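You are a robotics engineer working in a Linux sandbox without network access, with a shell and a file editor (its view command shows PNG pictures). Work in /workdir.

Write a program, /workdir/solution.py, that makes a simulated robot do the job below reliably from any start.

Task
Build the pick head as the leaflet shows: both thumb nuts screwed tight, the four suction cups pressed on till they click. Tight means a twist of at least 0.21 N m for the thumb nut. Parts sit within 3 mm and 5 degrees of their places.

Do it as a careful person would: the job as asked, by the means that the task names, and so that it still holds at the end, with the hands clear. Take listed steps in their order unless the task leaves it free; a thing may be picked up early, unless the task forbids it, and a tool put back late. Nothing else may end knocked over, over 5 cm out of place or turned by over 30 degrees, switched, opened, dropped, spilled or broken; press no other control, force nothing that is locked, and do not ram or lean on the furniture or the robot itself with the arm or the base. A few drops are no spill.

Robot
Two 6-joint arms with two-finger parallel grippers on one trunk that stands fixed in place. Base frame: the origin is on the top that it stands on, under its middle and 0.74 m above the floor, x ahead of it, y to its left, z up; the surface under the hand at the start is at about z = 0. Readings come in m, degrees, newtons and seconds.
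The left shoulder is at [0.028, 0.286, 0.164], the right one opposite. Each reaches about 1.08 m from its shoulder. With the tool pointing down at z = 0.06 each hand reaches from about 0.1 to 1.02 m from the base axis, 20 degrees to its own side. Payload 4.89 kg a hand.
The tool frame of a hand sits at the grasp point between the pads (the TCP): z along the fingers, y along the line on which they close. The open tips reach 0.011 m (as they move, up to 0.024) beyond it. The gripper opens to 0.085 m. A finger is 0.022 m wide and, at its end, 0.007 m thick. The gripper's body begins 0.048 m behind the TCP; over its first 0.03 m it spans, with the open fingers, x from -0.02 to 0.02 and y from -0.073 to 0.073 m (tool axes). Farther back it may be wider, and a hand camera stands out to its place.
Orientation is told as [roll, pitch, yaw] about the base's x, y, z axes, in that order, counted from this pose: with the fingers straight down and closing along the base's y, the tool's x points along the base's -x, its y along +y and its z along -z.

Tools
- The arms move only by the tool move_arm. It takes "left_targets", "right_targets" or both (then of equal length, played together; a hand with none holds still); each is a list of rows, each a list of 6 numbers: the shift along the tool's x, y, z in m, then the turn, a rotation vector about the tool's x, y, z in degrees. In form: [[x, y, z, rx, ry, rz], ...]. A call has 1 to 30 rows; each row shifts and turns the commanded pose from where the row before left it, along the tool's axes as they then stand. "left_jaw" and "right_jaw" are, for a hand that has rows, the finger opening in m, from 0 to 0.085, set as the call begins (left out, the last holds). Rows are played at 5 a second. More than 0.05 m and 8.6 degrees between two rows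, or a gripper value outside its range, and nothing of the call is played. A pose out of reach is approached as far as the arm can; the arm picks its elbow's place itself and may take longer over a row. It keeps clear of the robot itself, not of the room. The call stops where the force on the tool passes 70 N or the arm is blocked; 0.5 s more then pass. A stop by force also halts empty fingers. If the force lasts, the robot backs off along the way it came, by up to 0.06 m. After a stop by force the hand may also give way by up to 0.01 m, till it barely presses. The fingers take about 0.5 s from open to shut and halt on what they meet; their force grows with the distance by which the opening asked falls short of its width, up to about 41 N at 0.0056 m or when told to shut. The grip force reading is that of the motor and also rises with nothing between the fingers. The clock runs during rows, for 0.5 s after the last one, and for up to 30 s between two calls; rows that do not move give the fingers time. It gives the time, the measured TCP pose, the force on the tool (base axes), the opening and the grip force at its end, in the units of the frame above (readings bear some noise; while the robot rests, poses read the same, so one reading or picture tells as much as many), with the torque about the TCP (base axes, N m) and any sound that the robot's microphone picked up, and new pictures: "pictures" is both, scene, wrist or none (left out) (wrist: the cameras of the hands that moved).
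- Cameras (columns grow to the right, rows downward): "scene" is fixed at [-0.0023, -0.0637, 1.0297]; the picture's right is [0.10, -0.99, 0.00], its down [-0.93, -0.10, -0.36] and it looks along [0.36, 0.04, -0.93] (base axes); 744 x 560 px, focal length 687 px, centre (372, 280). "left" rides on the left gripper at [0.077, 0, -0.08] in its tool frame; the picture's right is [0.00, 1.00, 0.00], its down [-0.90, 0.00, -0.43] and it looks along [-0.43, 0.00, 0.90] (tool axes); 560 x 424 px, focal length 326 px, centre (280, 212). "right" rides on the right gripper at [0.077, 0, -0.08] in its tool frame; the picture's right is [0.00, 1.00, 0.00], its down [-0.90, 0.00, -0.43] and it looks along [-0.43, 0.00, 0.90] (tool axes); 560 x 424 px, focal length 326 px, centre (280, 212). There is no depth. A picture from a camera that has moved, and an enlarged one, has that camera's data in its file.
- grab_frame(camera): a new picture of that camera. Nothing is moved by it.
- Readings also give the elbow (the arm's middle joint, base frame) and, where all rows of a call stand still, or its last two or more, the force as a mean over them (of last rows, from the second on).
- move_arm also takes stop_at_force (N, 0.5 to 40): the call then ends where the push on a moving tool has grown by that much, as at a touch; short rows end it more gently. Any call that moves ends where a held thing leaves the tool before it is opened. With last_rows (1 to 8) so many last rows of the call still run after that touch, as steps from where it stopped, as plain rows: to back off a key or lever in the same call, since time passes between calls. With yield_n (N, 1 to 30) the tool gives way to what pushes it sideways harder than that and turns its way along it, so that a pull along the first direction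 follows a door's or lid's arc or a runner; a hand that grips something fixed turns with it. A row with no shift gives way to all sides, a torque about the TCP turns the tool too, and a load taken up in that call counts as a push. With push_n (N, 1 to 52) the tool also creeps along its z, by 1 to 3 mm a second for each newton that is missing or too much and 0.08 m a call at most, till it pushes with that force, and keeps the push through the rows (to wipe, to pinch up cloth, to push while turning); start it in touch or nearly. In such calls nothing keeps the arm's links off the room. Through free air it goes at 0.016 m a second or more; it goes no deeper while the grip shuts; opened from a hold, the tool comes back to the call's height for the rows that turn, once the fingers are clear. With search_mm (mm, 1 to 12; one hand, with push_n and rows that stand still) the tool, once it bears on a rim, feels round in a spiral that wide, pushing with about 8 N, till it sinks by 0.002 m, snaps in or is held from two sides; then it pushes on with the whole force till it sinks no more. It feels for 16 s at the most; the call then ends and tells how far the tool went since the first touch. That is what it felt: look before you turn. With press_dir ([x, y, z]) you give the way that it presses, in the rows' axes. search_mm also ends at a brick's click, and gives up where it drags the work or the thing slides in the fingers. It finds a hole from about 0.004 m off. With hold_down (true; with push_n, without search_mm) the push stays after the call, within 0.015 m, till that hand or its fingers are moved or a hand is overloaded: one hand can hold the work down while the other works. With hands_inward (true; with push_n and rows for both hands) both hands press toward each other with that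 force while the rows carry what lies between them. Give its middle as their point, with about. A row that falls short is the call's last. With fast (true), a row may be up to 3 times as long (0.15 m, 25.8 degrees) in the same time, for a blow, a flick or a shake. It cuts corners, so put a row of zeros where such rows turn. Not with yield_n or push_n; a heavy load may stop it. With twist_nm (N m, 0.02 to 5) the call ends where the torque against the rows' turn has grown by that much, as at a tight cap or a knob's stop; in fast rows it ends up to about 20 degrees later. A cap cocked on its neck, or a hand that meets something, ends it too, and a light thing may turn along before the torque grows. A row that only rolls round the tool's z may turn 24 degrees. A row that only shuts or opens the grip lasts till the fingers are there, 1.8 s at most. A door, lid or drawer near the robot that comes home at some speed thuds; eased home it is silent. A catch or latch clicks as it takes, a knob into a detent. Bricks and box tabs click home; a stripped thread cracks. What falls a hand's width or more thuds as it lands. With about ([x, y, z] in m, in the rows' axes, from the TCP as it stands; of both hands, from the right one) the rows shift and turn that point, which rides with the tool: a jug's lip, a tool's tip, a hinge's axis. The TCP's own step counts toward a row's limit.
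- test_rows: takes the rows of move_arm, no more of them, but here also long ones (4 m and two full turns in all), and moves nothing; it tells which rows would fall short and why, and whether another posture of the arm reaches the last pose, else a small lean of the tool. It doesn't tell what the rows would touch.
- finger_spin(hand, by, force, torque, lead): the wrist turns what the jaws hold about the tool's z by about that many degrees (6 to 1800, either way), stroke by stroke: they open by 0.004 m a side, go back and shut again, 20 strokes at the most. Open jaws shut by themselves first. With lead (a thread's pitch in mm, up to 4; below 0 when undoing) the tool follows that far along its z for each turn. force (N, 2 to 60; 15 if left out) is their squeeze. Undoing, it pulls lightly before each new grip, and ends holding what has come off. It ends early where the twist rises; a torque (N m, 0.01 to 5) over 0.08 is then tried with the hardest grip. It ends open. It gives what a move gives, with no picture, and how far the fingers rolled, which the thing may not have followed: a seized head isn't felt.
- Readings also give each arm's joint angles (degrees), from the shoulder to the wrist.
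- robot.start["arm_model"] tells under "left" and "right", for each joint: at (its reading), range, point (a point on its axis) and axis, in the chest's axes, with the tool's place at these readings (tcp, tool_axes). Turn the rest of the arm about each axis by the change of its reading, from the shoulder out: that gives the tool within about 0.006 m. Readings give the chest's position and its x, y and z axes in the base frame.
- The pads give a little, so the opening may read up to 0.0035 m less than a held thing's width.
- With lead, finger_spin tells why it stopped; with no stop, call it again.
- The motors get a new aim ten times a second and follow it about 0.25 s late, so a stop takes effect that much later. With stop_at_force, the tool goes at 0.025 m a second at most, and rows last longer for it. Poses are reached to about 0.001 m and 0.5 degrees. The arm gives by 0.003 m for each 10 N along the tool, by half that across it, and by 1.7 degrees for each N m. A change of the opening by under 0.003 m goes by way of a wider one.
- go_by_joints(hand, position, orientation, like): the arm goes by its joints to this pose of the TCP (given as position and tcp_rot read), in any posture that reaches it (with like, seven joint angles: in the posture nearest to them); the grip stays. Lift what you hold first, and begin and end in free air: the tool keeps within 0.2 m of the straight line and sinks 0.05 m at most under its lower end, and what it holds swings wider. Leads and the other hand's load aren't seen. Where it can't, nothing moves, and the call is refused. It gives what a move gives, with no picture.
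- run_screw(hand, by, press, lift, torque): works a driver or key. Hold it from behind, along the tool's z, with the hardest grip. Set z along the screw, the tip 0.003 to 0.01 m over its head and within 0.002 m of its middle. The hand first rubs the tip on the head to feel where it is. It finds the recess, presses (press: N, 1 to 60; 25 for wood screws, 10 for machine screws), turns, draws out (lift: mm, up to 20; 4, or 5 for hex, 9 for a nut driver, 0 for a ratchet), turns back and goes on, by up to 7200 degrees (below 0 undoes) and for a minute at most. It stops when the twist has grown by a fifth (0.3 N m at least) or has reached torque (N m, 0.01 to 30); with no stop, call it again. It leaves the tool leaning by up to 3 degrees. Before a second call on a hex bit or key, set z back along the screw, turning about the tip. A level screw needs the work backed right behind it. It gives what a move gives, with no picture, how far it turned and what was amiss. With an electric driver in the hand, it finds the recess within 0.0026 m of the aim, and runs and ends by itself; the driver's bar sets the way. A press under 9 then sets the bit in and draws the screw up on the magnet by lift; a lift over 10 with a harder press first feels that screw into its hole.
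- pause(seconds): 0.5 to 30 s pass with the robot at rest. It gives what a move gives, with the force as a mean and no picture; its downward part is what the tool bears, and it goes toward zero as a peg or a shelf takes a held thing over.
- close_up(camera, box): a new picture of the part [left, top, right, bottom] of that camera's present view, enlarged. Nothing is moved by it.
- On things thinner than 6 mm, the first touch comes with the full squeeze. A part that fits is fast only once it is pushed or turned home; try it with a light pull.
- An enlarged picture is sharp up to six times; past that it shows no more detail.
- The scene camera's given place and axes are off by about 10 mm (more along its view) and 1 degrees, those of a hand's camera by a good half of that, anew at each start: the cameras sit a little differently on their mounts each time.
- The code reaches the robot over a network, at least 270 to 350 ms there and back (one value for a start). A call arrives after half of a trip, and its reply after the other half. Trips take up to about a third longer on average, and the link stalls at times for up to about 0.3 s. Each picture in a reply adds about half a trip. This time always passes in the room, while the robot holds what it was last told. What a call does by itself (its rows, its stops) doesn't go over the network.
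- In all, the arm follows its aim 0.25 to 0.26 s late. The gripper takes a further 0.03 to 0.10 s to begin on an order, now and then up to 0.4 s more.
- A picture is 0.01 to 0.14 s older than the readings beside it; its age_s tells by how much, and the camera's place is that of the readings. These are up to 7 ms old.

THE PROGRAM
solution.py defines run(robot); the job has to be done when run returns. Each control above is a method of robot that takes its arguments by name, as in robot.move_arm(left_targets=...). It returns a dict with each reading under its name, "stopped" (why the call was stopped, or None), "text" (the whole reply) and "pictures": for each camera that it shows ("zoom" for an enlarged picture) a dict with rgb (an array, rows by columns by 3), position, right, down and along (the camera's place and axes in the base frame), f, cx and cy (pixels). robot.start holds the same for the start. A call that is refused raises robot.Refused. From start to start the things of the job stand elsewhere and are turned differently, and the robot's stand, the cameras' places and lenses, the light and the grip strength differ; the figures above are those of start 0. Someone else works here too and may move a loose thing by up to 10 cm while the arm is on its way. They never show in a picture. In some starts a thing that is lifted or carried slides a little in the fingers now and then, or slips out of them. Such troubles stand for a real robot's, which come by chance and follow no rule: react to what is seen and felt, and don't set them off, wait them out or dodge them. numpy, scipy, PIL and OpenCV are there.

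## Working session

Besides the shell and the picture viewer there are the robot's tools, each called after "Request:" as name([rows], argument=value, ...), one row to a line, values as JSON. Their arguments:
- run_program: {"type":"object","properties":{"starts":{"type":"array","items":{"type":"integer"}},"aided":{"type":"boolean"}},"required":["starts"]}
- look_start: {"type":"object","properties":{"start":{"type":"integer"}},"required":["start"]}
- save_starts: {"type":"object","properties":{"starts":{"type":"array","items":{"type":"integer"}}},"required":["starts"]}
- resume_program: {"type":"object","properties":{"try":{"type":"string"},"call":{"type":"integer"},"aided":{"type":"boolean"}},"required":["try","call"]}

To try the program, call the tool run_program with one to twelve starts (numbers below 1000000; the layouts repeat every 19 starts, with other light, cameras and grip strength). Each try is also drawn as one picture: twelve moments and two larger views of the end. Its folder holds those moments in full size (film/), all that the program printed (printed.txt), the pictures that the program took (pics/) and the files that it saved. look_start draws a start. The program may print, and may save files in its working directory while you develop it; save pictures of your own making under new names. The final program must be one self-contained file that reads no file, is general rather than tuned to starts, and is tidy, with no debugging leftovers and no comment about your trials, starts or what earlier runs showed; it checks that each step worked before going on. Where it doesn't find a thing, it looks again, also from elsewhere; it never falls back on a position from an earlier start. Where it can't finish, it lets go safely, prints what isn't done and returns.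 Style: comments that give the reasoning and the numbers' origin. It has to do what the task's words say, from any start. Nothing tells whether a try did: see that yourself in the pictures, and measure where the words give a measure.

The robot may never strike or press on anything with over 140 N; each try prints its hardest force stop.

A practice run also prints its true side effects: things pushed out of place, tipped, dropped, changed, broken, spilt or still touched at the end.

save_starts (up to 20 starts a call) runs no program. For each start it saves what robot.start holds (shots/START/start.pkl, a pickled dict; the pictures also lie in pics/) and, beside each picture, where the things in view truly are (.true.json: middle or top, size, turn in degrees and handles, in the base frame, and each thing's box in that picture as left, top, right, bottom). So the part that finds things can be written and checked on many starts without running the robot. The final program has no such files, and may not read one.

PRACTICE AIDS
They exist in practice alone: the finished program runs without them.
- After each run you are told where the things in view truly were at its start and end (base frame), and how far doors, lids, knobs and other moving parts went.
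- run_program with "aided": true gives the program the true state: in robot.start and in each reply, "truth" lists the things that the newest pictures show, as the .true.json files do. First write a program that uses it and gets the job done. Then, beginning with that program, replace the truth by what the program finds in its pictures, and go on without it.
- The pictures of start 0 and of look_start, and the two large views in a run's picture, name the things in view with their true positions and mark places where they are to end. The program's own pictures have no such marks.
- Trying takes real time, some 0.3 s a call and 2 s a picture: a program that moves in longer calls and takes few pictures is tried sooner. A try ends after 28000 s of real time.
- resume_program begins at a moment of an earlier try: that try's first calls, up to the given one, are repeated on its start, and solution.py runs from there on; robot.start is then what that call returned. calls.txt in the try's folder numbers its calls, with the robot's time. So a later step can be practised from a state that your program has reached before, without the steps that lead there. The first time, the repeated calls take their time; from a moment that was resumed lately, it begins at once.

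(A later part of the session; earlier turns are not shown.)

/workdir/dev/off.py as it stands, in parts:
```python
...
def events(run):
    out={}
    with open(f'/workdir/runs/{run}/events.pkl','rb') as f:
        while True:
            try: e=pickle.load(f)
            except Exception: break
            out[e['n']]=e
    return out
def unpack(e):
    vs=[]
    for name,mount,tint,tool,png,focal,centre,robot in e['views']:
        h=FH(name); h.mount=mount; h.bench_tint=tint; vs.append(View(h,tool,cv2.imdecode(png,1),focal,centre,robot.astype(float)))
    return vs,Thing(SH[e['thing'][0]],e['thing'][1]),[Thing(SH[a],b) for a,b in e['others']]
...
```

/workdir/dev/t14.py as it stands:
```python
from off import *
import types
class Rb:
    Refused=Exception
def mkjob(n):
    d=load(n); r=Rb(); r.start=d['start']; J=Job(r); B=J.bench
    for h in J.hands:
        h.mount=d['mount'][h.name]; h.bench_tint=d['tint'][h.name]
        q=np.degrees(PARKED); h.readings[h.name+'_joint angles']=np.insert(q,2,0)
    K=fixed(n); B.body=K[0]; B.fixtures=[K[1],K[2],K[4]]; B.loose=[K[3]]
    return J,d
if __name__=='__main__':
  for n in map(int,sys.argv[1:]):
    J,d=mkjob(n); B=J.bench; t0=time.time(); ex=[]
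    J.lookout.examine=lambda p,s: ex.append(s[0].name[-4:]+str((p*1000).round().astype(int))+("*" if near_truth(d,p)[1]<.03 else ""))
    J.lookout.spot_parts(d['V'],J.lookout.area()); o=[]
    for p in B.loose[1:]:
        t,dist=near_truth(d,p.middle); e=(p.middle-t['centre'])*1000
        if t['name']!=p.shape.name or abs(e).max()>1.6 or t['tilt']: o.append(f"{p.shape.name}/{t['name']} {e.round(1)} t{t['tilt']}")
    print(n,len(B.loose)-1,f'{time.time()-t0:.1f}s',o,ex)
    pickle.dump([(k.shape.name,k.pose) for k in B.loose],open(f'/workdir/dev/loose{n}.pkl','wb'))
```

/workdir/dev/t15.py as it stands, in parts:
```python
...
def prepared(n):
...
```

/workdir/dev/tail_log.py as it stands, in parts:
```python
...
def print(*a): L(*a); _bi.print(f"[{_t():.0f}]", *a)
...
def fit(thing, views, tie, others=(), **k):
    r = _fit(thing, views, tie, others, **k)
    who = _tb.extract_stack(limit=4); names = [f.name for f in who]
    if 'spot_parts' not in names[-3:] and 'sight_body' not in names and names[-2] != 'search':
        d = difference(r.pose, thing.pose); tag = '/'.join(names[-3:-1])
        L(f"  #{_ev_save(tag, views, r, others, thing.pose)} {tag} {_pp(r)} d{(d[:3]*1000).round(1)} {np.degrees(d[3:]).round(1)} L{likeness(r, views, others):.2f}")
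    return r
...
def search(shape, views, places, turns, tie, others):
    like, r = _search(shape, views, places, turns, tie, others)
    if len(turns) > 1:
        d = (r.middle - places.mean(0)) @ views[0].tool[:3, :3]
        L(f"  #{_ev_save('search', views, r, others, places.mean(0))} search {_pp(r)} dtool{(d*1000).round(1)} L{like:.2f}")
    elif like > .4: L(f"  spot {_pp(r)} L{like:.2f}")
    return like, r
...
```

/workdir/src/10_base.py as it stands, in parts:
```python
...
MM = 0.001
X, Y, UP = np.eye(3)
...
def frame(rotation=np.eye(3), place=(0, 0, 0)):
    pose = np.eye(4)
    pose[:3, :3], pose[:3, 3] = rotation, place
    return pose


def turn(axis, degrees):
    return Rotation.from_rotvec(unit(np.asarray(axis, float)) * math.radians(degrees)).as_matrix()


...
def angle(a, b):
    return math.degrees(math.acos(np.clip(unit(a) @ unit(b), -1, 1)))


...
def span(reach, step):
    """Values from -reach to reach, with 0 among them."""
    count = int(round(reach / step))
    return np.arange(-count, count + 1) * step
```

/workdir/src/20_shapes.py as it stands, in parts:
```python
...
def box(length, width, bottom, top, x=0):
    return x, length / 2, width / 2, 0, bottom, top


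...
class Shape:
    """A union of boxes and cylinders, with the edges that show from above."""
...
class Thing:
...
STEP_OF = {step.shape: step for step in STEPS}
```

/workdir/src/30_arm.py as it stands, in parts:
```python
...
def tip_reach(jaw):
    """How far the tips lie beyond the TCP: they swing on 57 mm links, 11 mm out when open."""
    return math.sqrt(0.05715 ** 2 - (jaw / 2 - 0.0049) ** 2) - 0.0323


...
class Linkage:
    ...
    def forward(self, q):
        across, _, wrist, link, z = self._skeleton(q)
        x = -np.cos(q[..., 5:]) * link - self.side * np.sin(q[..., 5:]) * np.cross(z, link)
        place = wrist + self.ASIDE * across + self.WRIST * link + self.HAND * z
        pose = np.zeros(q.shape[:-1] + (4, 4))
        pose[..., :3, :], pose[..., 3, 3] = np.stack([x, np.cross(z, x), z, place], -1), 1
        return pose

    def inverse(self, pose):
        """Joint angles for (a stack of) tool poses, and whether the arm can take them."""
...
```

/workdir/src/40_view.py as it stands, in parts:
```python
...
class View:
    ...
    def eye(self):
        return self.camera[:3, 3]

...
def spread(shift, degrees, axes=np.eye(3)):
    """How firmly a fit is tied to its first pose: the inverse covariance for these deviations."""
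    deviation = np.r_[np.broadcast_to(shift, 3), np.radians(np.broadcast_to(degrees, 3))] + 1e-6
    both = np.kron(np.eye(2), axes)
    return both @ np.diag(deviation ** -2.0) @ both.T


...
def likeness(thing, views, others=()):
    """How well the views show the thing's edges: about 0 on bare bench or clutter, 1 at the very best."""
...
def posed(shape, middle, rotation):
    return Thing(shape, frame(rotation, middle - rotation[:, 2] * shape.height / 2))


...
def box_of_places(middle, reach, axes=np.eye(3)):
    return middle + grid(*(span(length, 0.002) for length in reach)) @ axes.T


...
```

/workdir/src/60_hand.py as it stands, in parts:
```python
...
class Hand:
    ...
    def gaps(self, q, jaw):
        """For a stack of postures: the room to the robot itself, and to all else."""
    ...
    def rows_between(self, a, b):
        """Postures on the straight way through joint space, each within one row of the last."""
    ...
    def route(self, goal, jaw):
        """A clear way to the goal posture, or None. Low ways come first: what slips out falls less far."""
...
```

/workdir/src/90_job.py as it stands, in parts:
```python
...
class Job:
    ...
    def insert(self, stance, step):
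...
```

View /workdir/pics/m.png

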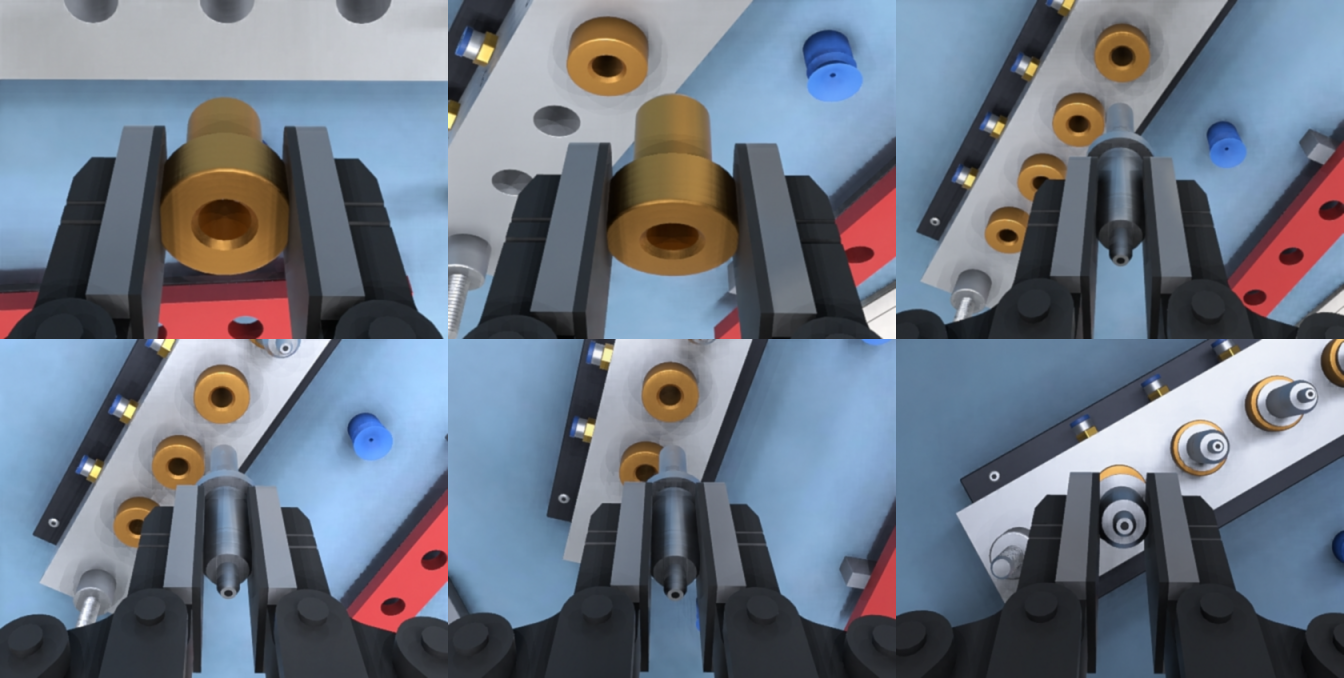

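```bash
cd /workdir/dev; cat > t17.py <<'E'
from off import *
PAD=Shape('pad',[box(23,14,-50,0.5)])
def pads(tool,half,tip): return [Thing(PAD,tool@frame(place=(0,s*(half+.0063),tip))) for s in(-1,1)]
for run in sys.argv[1:]:
    for n,e in events(run).items():
        vs,t,o=unpack(e)
        if e['tag']!='search' or len(vs)!=1: continue
        shape=t.shape; T=vs[0].tool; R=T[:3,:3]; w=STEP_OF[shape].width; P=pads(T,w/2,tip_reach(w))
        for dz in (0,4):
            t=posed(shape,e['start']+dz*MM*UP,np.eye(3))
            a=fit(t,vs,spread(.00015,.3),P,grains=(.5,.25))
            ax=np.c_[np.cross(R[:,1],UP),R[:,1],UP]
            lb,b=search(shape,vs,box_of_places(t.middle-.004*UP,(0,0,.008),ax),[np.eye(3)],spread((.00015,.0003,.003),.3,ax),P)
            lc,c=search(shape,vs,box_of_places(t.middle,(.008,0,.01),ax),[turn(R[:,1],k) for k in span(20,4)],spread((.003,.0003,.003),(.3,4,.3),ax),P)
            f=lambda x: f"L{likeness(x,vs,P):.2f} {((x.middle-e['start'])@ax*1000).round(1)} t{angle(x.axis,UP):.1f}"
            print(n,shape.name[-4:],dz,f(a),'|',f(b),'|',f(c))
E
OMP_NUM_THREADS=1 timeout 300 python3 t17.py 011_start1 011_start10 | head -50
```

```text
5 bush 0 L0.81 [-0.  -0.1 -0.2] t0.2 | L0.82 [ 0.1 -0.1 -0.3] t0.3 | L0.81 [ 0.1 -0.1 -0.3] t0.4
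5 bush 4 L0.16 [ 0.1 -0.   4.1] t0.2 | L0.82 [ 0.1 -0.1 -0.3] t0.3 | L0.81 [ 0.1 -0.1 -0.3] t0.4
10 bush 0 L0.81 [ 0.3 -0.1  0. ] t0.4 | L0.81 [ 0.3 -0.1  0.1] t0.4 | L0.83 [ 0.8 -0.1 -0.3] t0.7
10 bush 4 L0.08 [ 0.1 -0.1  4. ] t0.1 | L0.81 [ 0.3 -0.1  0.1] t0.4 | L0.83 [ 0.7 -0.1 -0.2] t0.7
17 bush 0 L0.74 [ 0.1 -0.1 -0.2] t0.3 | L0.76 [ 0.3 -0.1 -0.5] t0.5 | L0.79 [ 0.7 -0.1 -1. ] t0.9
17 bush 4 L0.11 [ 0.1 -0.1  4. ] t0.1 | L0.76 [ 0.3 -0.1 -0.5] t0.5 | L0.48 [-6.7 -0.   7.1] t13.3
22 bush 0 L0.75 [ 0.1 -0.1 -0.2] t0.4 | L0.76 [ 0.2 -0.1 -0.3] t0.5 | L0.76 [ 0.4 -0.1 -0.6] t1.1
22 bush 4 L0.17 [ 0.1 -0.   4. ] t0.1 | L0.76 [ 0.2 -0.1 -0.3] t0.5 | L0.77 [ 0.4 -0.1 -0.6] t1.0
28 stem 0 L0.52 [-0.1 -0.1 -0. ] t0.3 | L0.51 [-0.  -0.1 -0.1] t0.3 | L0.24 [-7.  -0.2 12.3] t26.2
28 stem 4 L0.15 [ 0.1 -0.1  4. ] t0.1 | L0.51 [-0.  -0.1 -0.1] t0.3 | L0.28 [-10.9  -0.1  18.7] t21.6
33 stem 0 L0.43 [-0.   0.2 -0. ] t0.4 | L0.40 [-0.   0.2 -0.1] t0.4 | L0.30 [-9.6 -0.2 17.8] t24.1
33 stem 4 L0.12 [-0.1  0.2  4. ] t0.3 | L0.40 [-0.   0.2 -0.1] t0.4 | L0.29 [-10.8  -0.2  17.5] t22.1
38 stem 0 L0.41 [ 0.   0.2 -0. ] t0.2 | L0.41 [ 0.1  0.2 -0.1] t0.2 | L0.22 [-3.9 -0.2  6.2] t22.7
38 stem 4 L0.14 [-0.2  0.1  4. ] t0.1 | L0.41 [ 0.1  0.2 -0.1] t0.2 | L0.25 [-11.8  -0.2  21.1] t19.7
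43 stem 0 L0.70 [ 0.2  0.2 -0. ] t0.1 | L0.68 [0.2 0.2 0. ] t0.1 | L0.53 [ 3.6  1.  -4. ] t6.3
43 stem 4 L0.63 [-0.1  0.   3.9] t0.4 | L0.69 [ 0.2  0.2 -0.4] t0.2 | L0.44 [-0.7  0.6 14.6] t3.9
6 bush 0 L0.76 [ 0.1  0.1 -0.1] t0.2 | L0.75 [ 0.2  0.1 -0.1] t0.2 | L0.79 [ 1.   0.1 -1. ] t0.1
6 bush 4 L0.17 [0. 0. 4.] t0.0 | L0.75 [ 0.2  0.1 -0.1] t0.2 | L0.77 [ 0.7  0.1 -0.7] t0.2
13 bush 0 L0.77 [-0.1  0.1 -0.3] t0.0 | L0.77 [ 0.2  0.1 -0.8] t0.3 | L0.79 [ 0.6  0.1 -1.2] t0.3
13 bush 4 L0.08 [0. 0. 4.] t0.1 | L0.77 [ 0.2  0.1 -0.8] t0.2 | L0.77 [ 0.5  0.1 -1.2] t0.4
20 bush 0 L0.78 [-0.   0.1 -0.3] t0.1 | L0.82 [ 0.3  0.1 -0.8] t0.4 | L0.84 [ 0.9  0.1 -1.5] t0.6
20 bush 4 L0.12 [0.  0.1 4. ] t0.1 | L0.82 [ 0.3  0.1 -0.8] t0.4 | L0.83 [ 0.8  0.1 -1.4] t0.6
22 bush 0 L0.85 [0.4 0.  0.4] t0.5 | L0.84 [0.  0.1 1. ] t0.2 | L0.84 [-1.5  0.1  2.3] t1.7
22 bush 4 L0.14 [-0. -0.  4.] t0.0 | L0.84 [0.  0.1 1. ] t0.2 | L0.85 [-1.6  0.1  2.4] t1.7
24 bush 0 L0.57 [0.4 0.1 0.2] t0.6 | L0.88 [-0.1  0.   1.8] t0.1 | L0.88 [-1.4  0.   2.8] t0.8
24 bush 4 L0.19 [-0.   0.1  4. ] t0.1 | L0.88 [-0.1  0.   1.8] t0.1 | L0.88 [-1.5  0.   2.9] t0.8
26 bush 0 L0.87 [0.3 0.  0.4] t0.2 | L0.87 [-0.1  0.   0.9] t0.1 | L0.87 [-1.3  0.   1.8] t0.6
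26 bush 4 L0.13 [-0. -0.  4.] t0.0 | L0.87 [-0.1  0.   0.9] t0.1 | L0.87 [-1.3  0.   1.9] t0.5
31 bush 0 L0.80 [ 0.2  0.1 -0. ] t0.3 | L0.80 [ 0.3  0.1 -0.1] t0.3 | L0.79 [ 0.7  0.1 -0.6] t0.7
31 bush 4 L0.13 [-0. -0.  4.] t0.1 | L0.79 [ 0.3  0.1 -0.1] t0.3 | L0.80 [ 0.7  0.1 -0.6] t0.9
37 bush 0 L0.74 [ 0.2  0.1 -0.1] t0.4 | L0.75 [ 0.3  0.1 -0.2] t0.5 | L0.79 [ 1.1  0.  -1.1] t0.6
37 bush 4 L0.12 [0.  0.1 4. ] t0.1 | L0.76 [ 0.3  0.1 -0.2] t0.5 | L0.52 [-6.8  0.4  8.2] t12.9
39 bush 0 L0.78 [-0.3  0.  -0.1] t0.3 | L0.77 [-0.2  0.  -0.3] t0.2 | L0.78 [-1.5  0.1  0.9] t0.5
39 bush 4 L0.09 [-0. -0.  4.] t0.1 | L0.77 [-0.2  0.  -0.3] t0.2 | L0.78 [-1.5  0.1  0.9] t0.5
41 bush 0 L0.78 [ 0.2 -0.   0.3] t0.2 | L0.77 [-0.2 -0.   0.9] t0.2 | L0.79 [-1.5  0.   2.1] t0.6
41 bush 4 L0.12 [-0.1 -0.   3.9] t0.1 | L0.77 [-0.2 -0.   0.9] t0.2 | L0.79 [-1.5  0.   2.1] t0.6
43 bush 0 L0.78 [ 0.1 -0.   0.2] t0.0 | L0.79 [-0.1 -0.   0.4] t0.1 | L0.80 [-1.7  0.   1.9] t0.9
43 bush 4 L0.12 [-0. -0.  4.] t0.0 | L0.80 [-0.1  0.   0.4] t0.1 | L0.78 [-1.7  0.   1.8] t0.8
48 bush 0 L0.77 [0.2 0.1 0.1] t0.3 | L0.77 [0.2 0.1 0.2] t0.4 | L0.75 [ 0.2  0.1 -0. ] t0.7
48 bush 4 L0.12 [-0.1  0.   4. ] t0.1 | L0.77 [0.2 0.1 0.1] t0.4 | L0.77 [ 0.3  0.1 -0.1] t0.8
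```

```bash
cd /workdir/dev; cat > t18.py <<'E'
from t15 import *
J,d=prepared(1); B=J.bench; E=events('011_start1')
vs,t,o=unpack(E[13]); T=vs[0].tool; h=J.hands[0]
q,able=h.linkage.inverse(T); print(np.degrees(q),able)
h.readings['left_joint angles']=np.insert(np.degrees(q),2,0); h.readings['left_opening']=.085
vs,t,o=unpack(E[16]); G=vs[0].tool; g,able=h.linkage.inverse(G); print(np.degrees(g),able)
print(h.gaps(np.array([q,g]),.085)); print(h.route(g,.085) is None)
print(np.degrees(h.linkage.limits))
vs,t,o=unpack(E[17]); G2=vs[0].tool; g2,able=h.linkage.inverse(G2); print(np.degrees(g2),able,h.gaps(np.array([g2]),.022))
for a,b in((q,g),(g,g2)):
  p=h.rows_between(a,b); print(np.c_[h.linkage.forward(p)[:,:3,3],np.array(h.gaps(p,.085)).T])
E
OMP_NUM_THREADS=1 timeout 300 python3 t18.py; sed -n 80,84p ../runs/011_start1/calls.txt | cut -c1-300
```

```text
[ 35.6199 -11.1685 139.3841 142.7951  83.3337 -23.3545] True
[   5.9935   -2.6312  131.1148  128.5325   89.9128 -150.7065] True
(array([0.1127, 0.1056]), array([0.091 , 0.0108]))
False
[[-169.  169.]
 [ -94.  111.]
 [   3.  163.]
 [ -65.  272.]
 [-169.  169.]
 [-174.  174.]]
[ 47.0737   5.2313 118.4301 123.6322  90.0956 -73.0263] True (array([0.0965]), array([0.0624]))
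[[0.2929 0.0754 0.1285 0.1067 0.063 ]
 [0.308  0.0864 0.1261 0.1026 0.046 ]
 [0.3226 0.0981 0.1238 0.1008 0.0336]
 [0.3366 0.1105 0.1214 0.1012 0.0293]
 [0.3499 0.1235 0.1192 0.104  0.0354]
 [0.3626 0.1371 0.1169 0.1087 0.0512]
 [0.3747 0.1512 0.1147 0.109  0.0612]
 [0.386  0.1659 0.1126 0.1085 0.0576]
 [0.3967 0.181  0.1105 0.1079 0.0512]
 [0.4066 0.1967 0.1085 0.1073 0.0402]
 [0.4157 0.2127 0.1065 0.1068 0.0298]
 [0.4241 0.2291 0.1046 0.1062 0.0204]
 [0.4317 0.2458 0.1027 0.1056 0.0108]]
[[ 0.4243  0.2115  0.1062  0.1056  0.005 ]
 [ 0.4135  0.1771  0.1096  0.1056  0.013 ]
 [ 0.3995  0.143   0.1129  0.1055  0.0291]
 [ 0.382   0.1095  0.1161  0.1055  0.0395]
 [ 0.3612  0.077   0.1192  0.1055  0.0491]
 [ 0.3371  0.0457  0.1222  0.1055  0.0443]
 [ 0.3097  0.0161  0.1251  0.1025  0.0646]
 [ 0.2791 -0.0115  0.1279  0.0965  0.0741]]
80 187.3 s move_arm
81 187.7 s grab_frame
82 188.4 s close_up
83 192.3 s move_arm
84 192.6 s grab_frame
```

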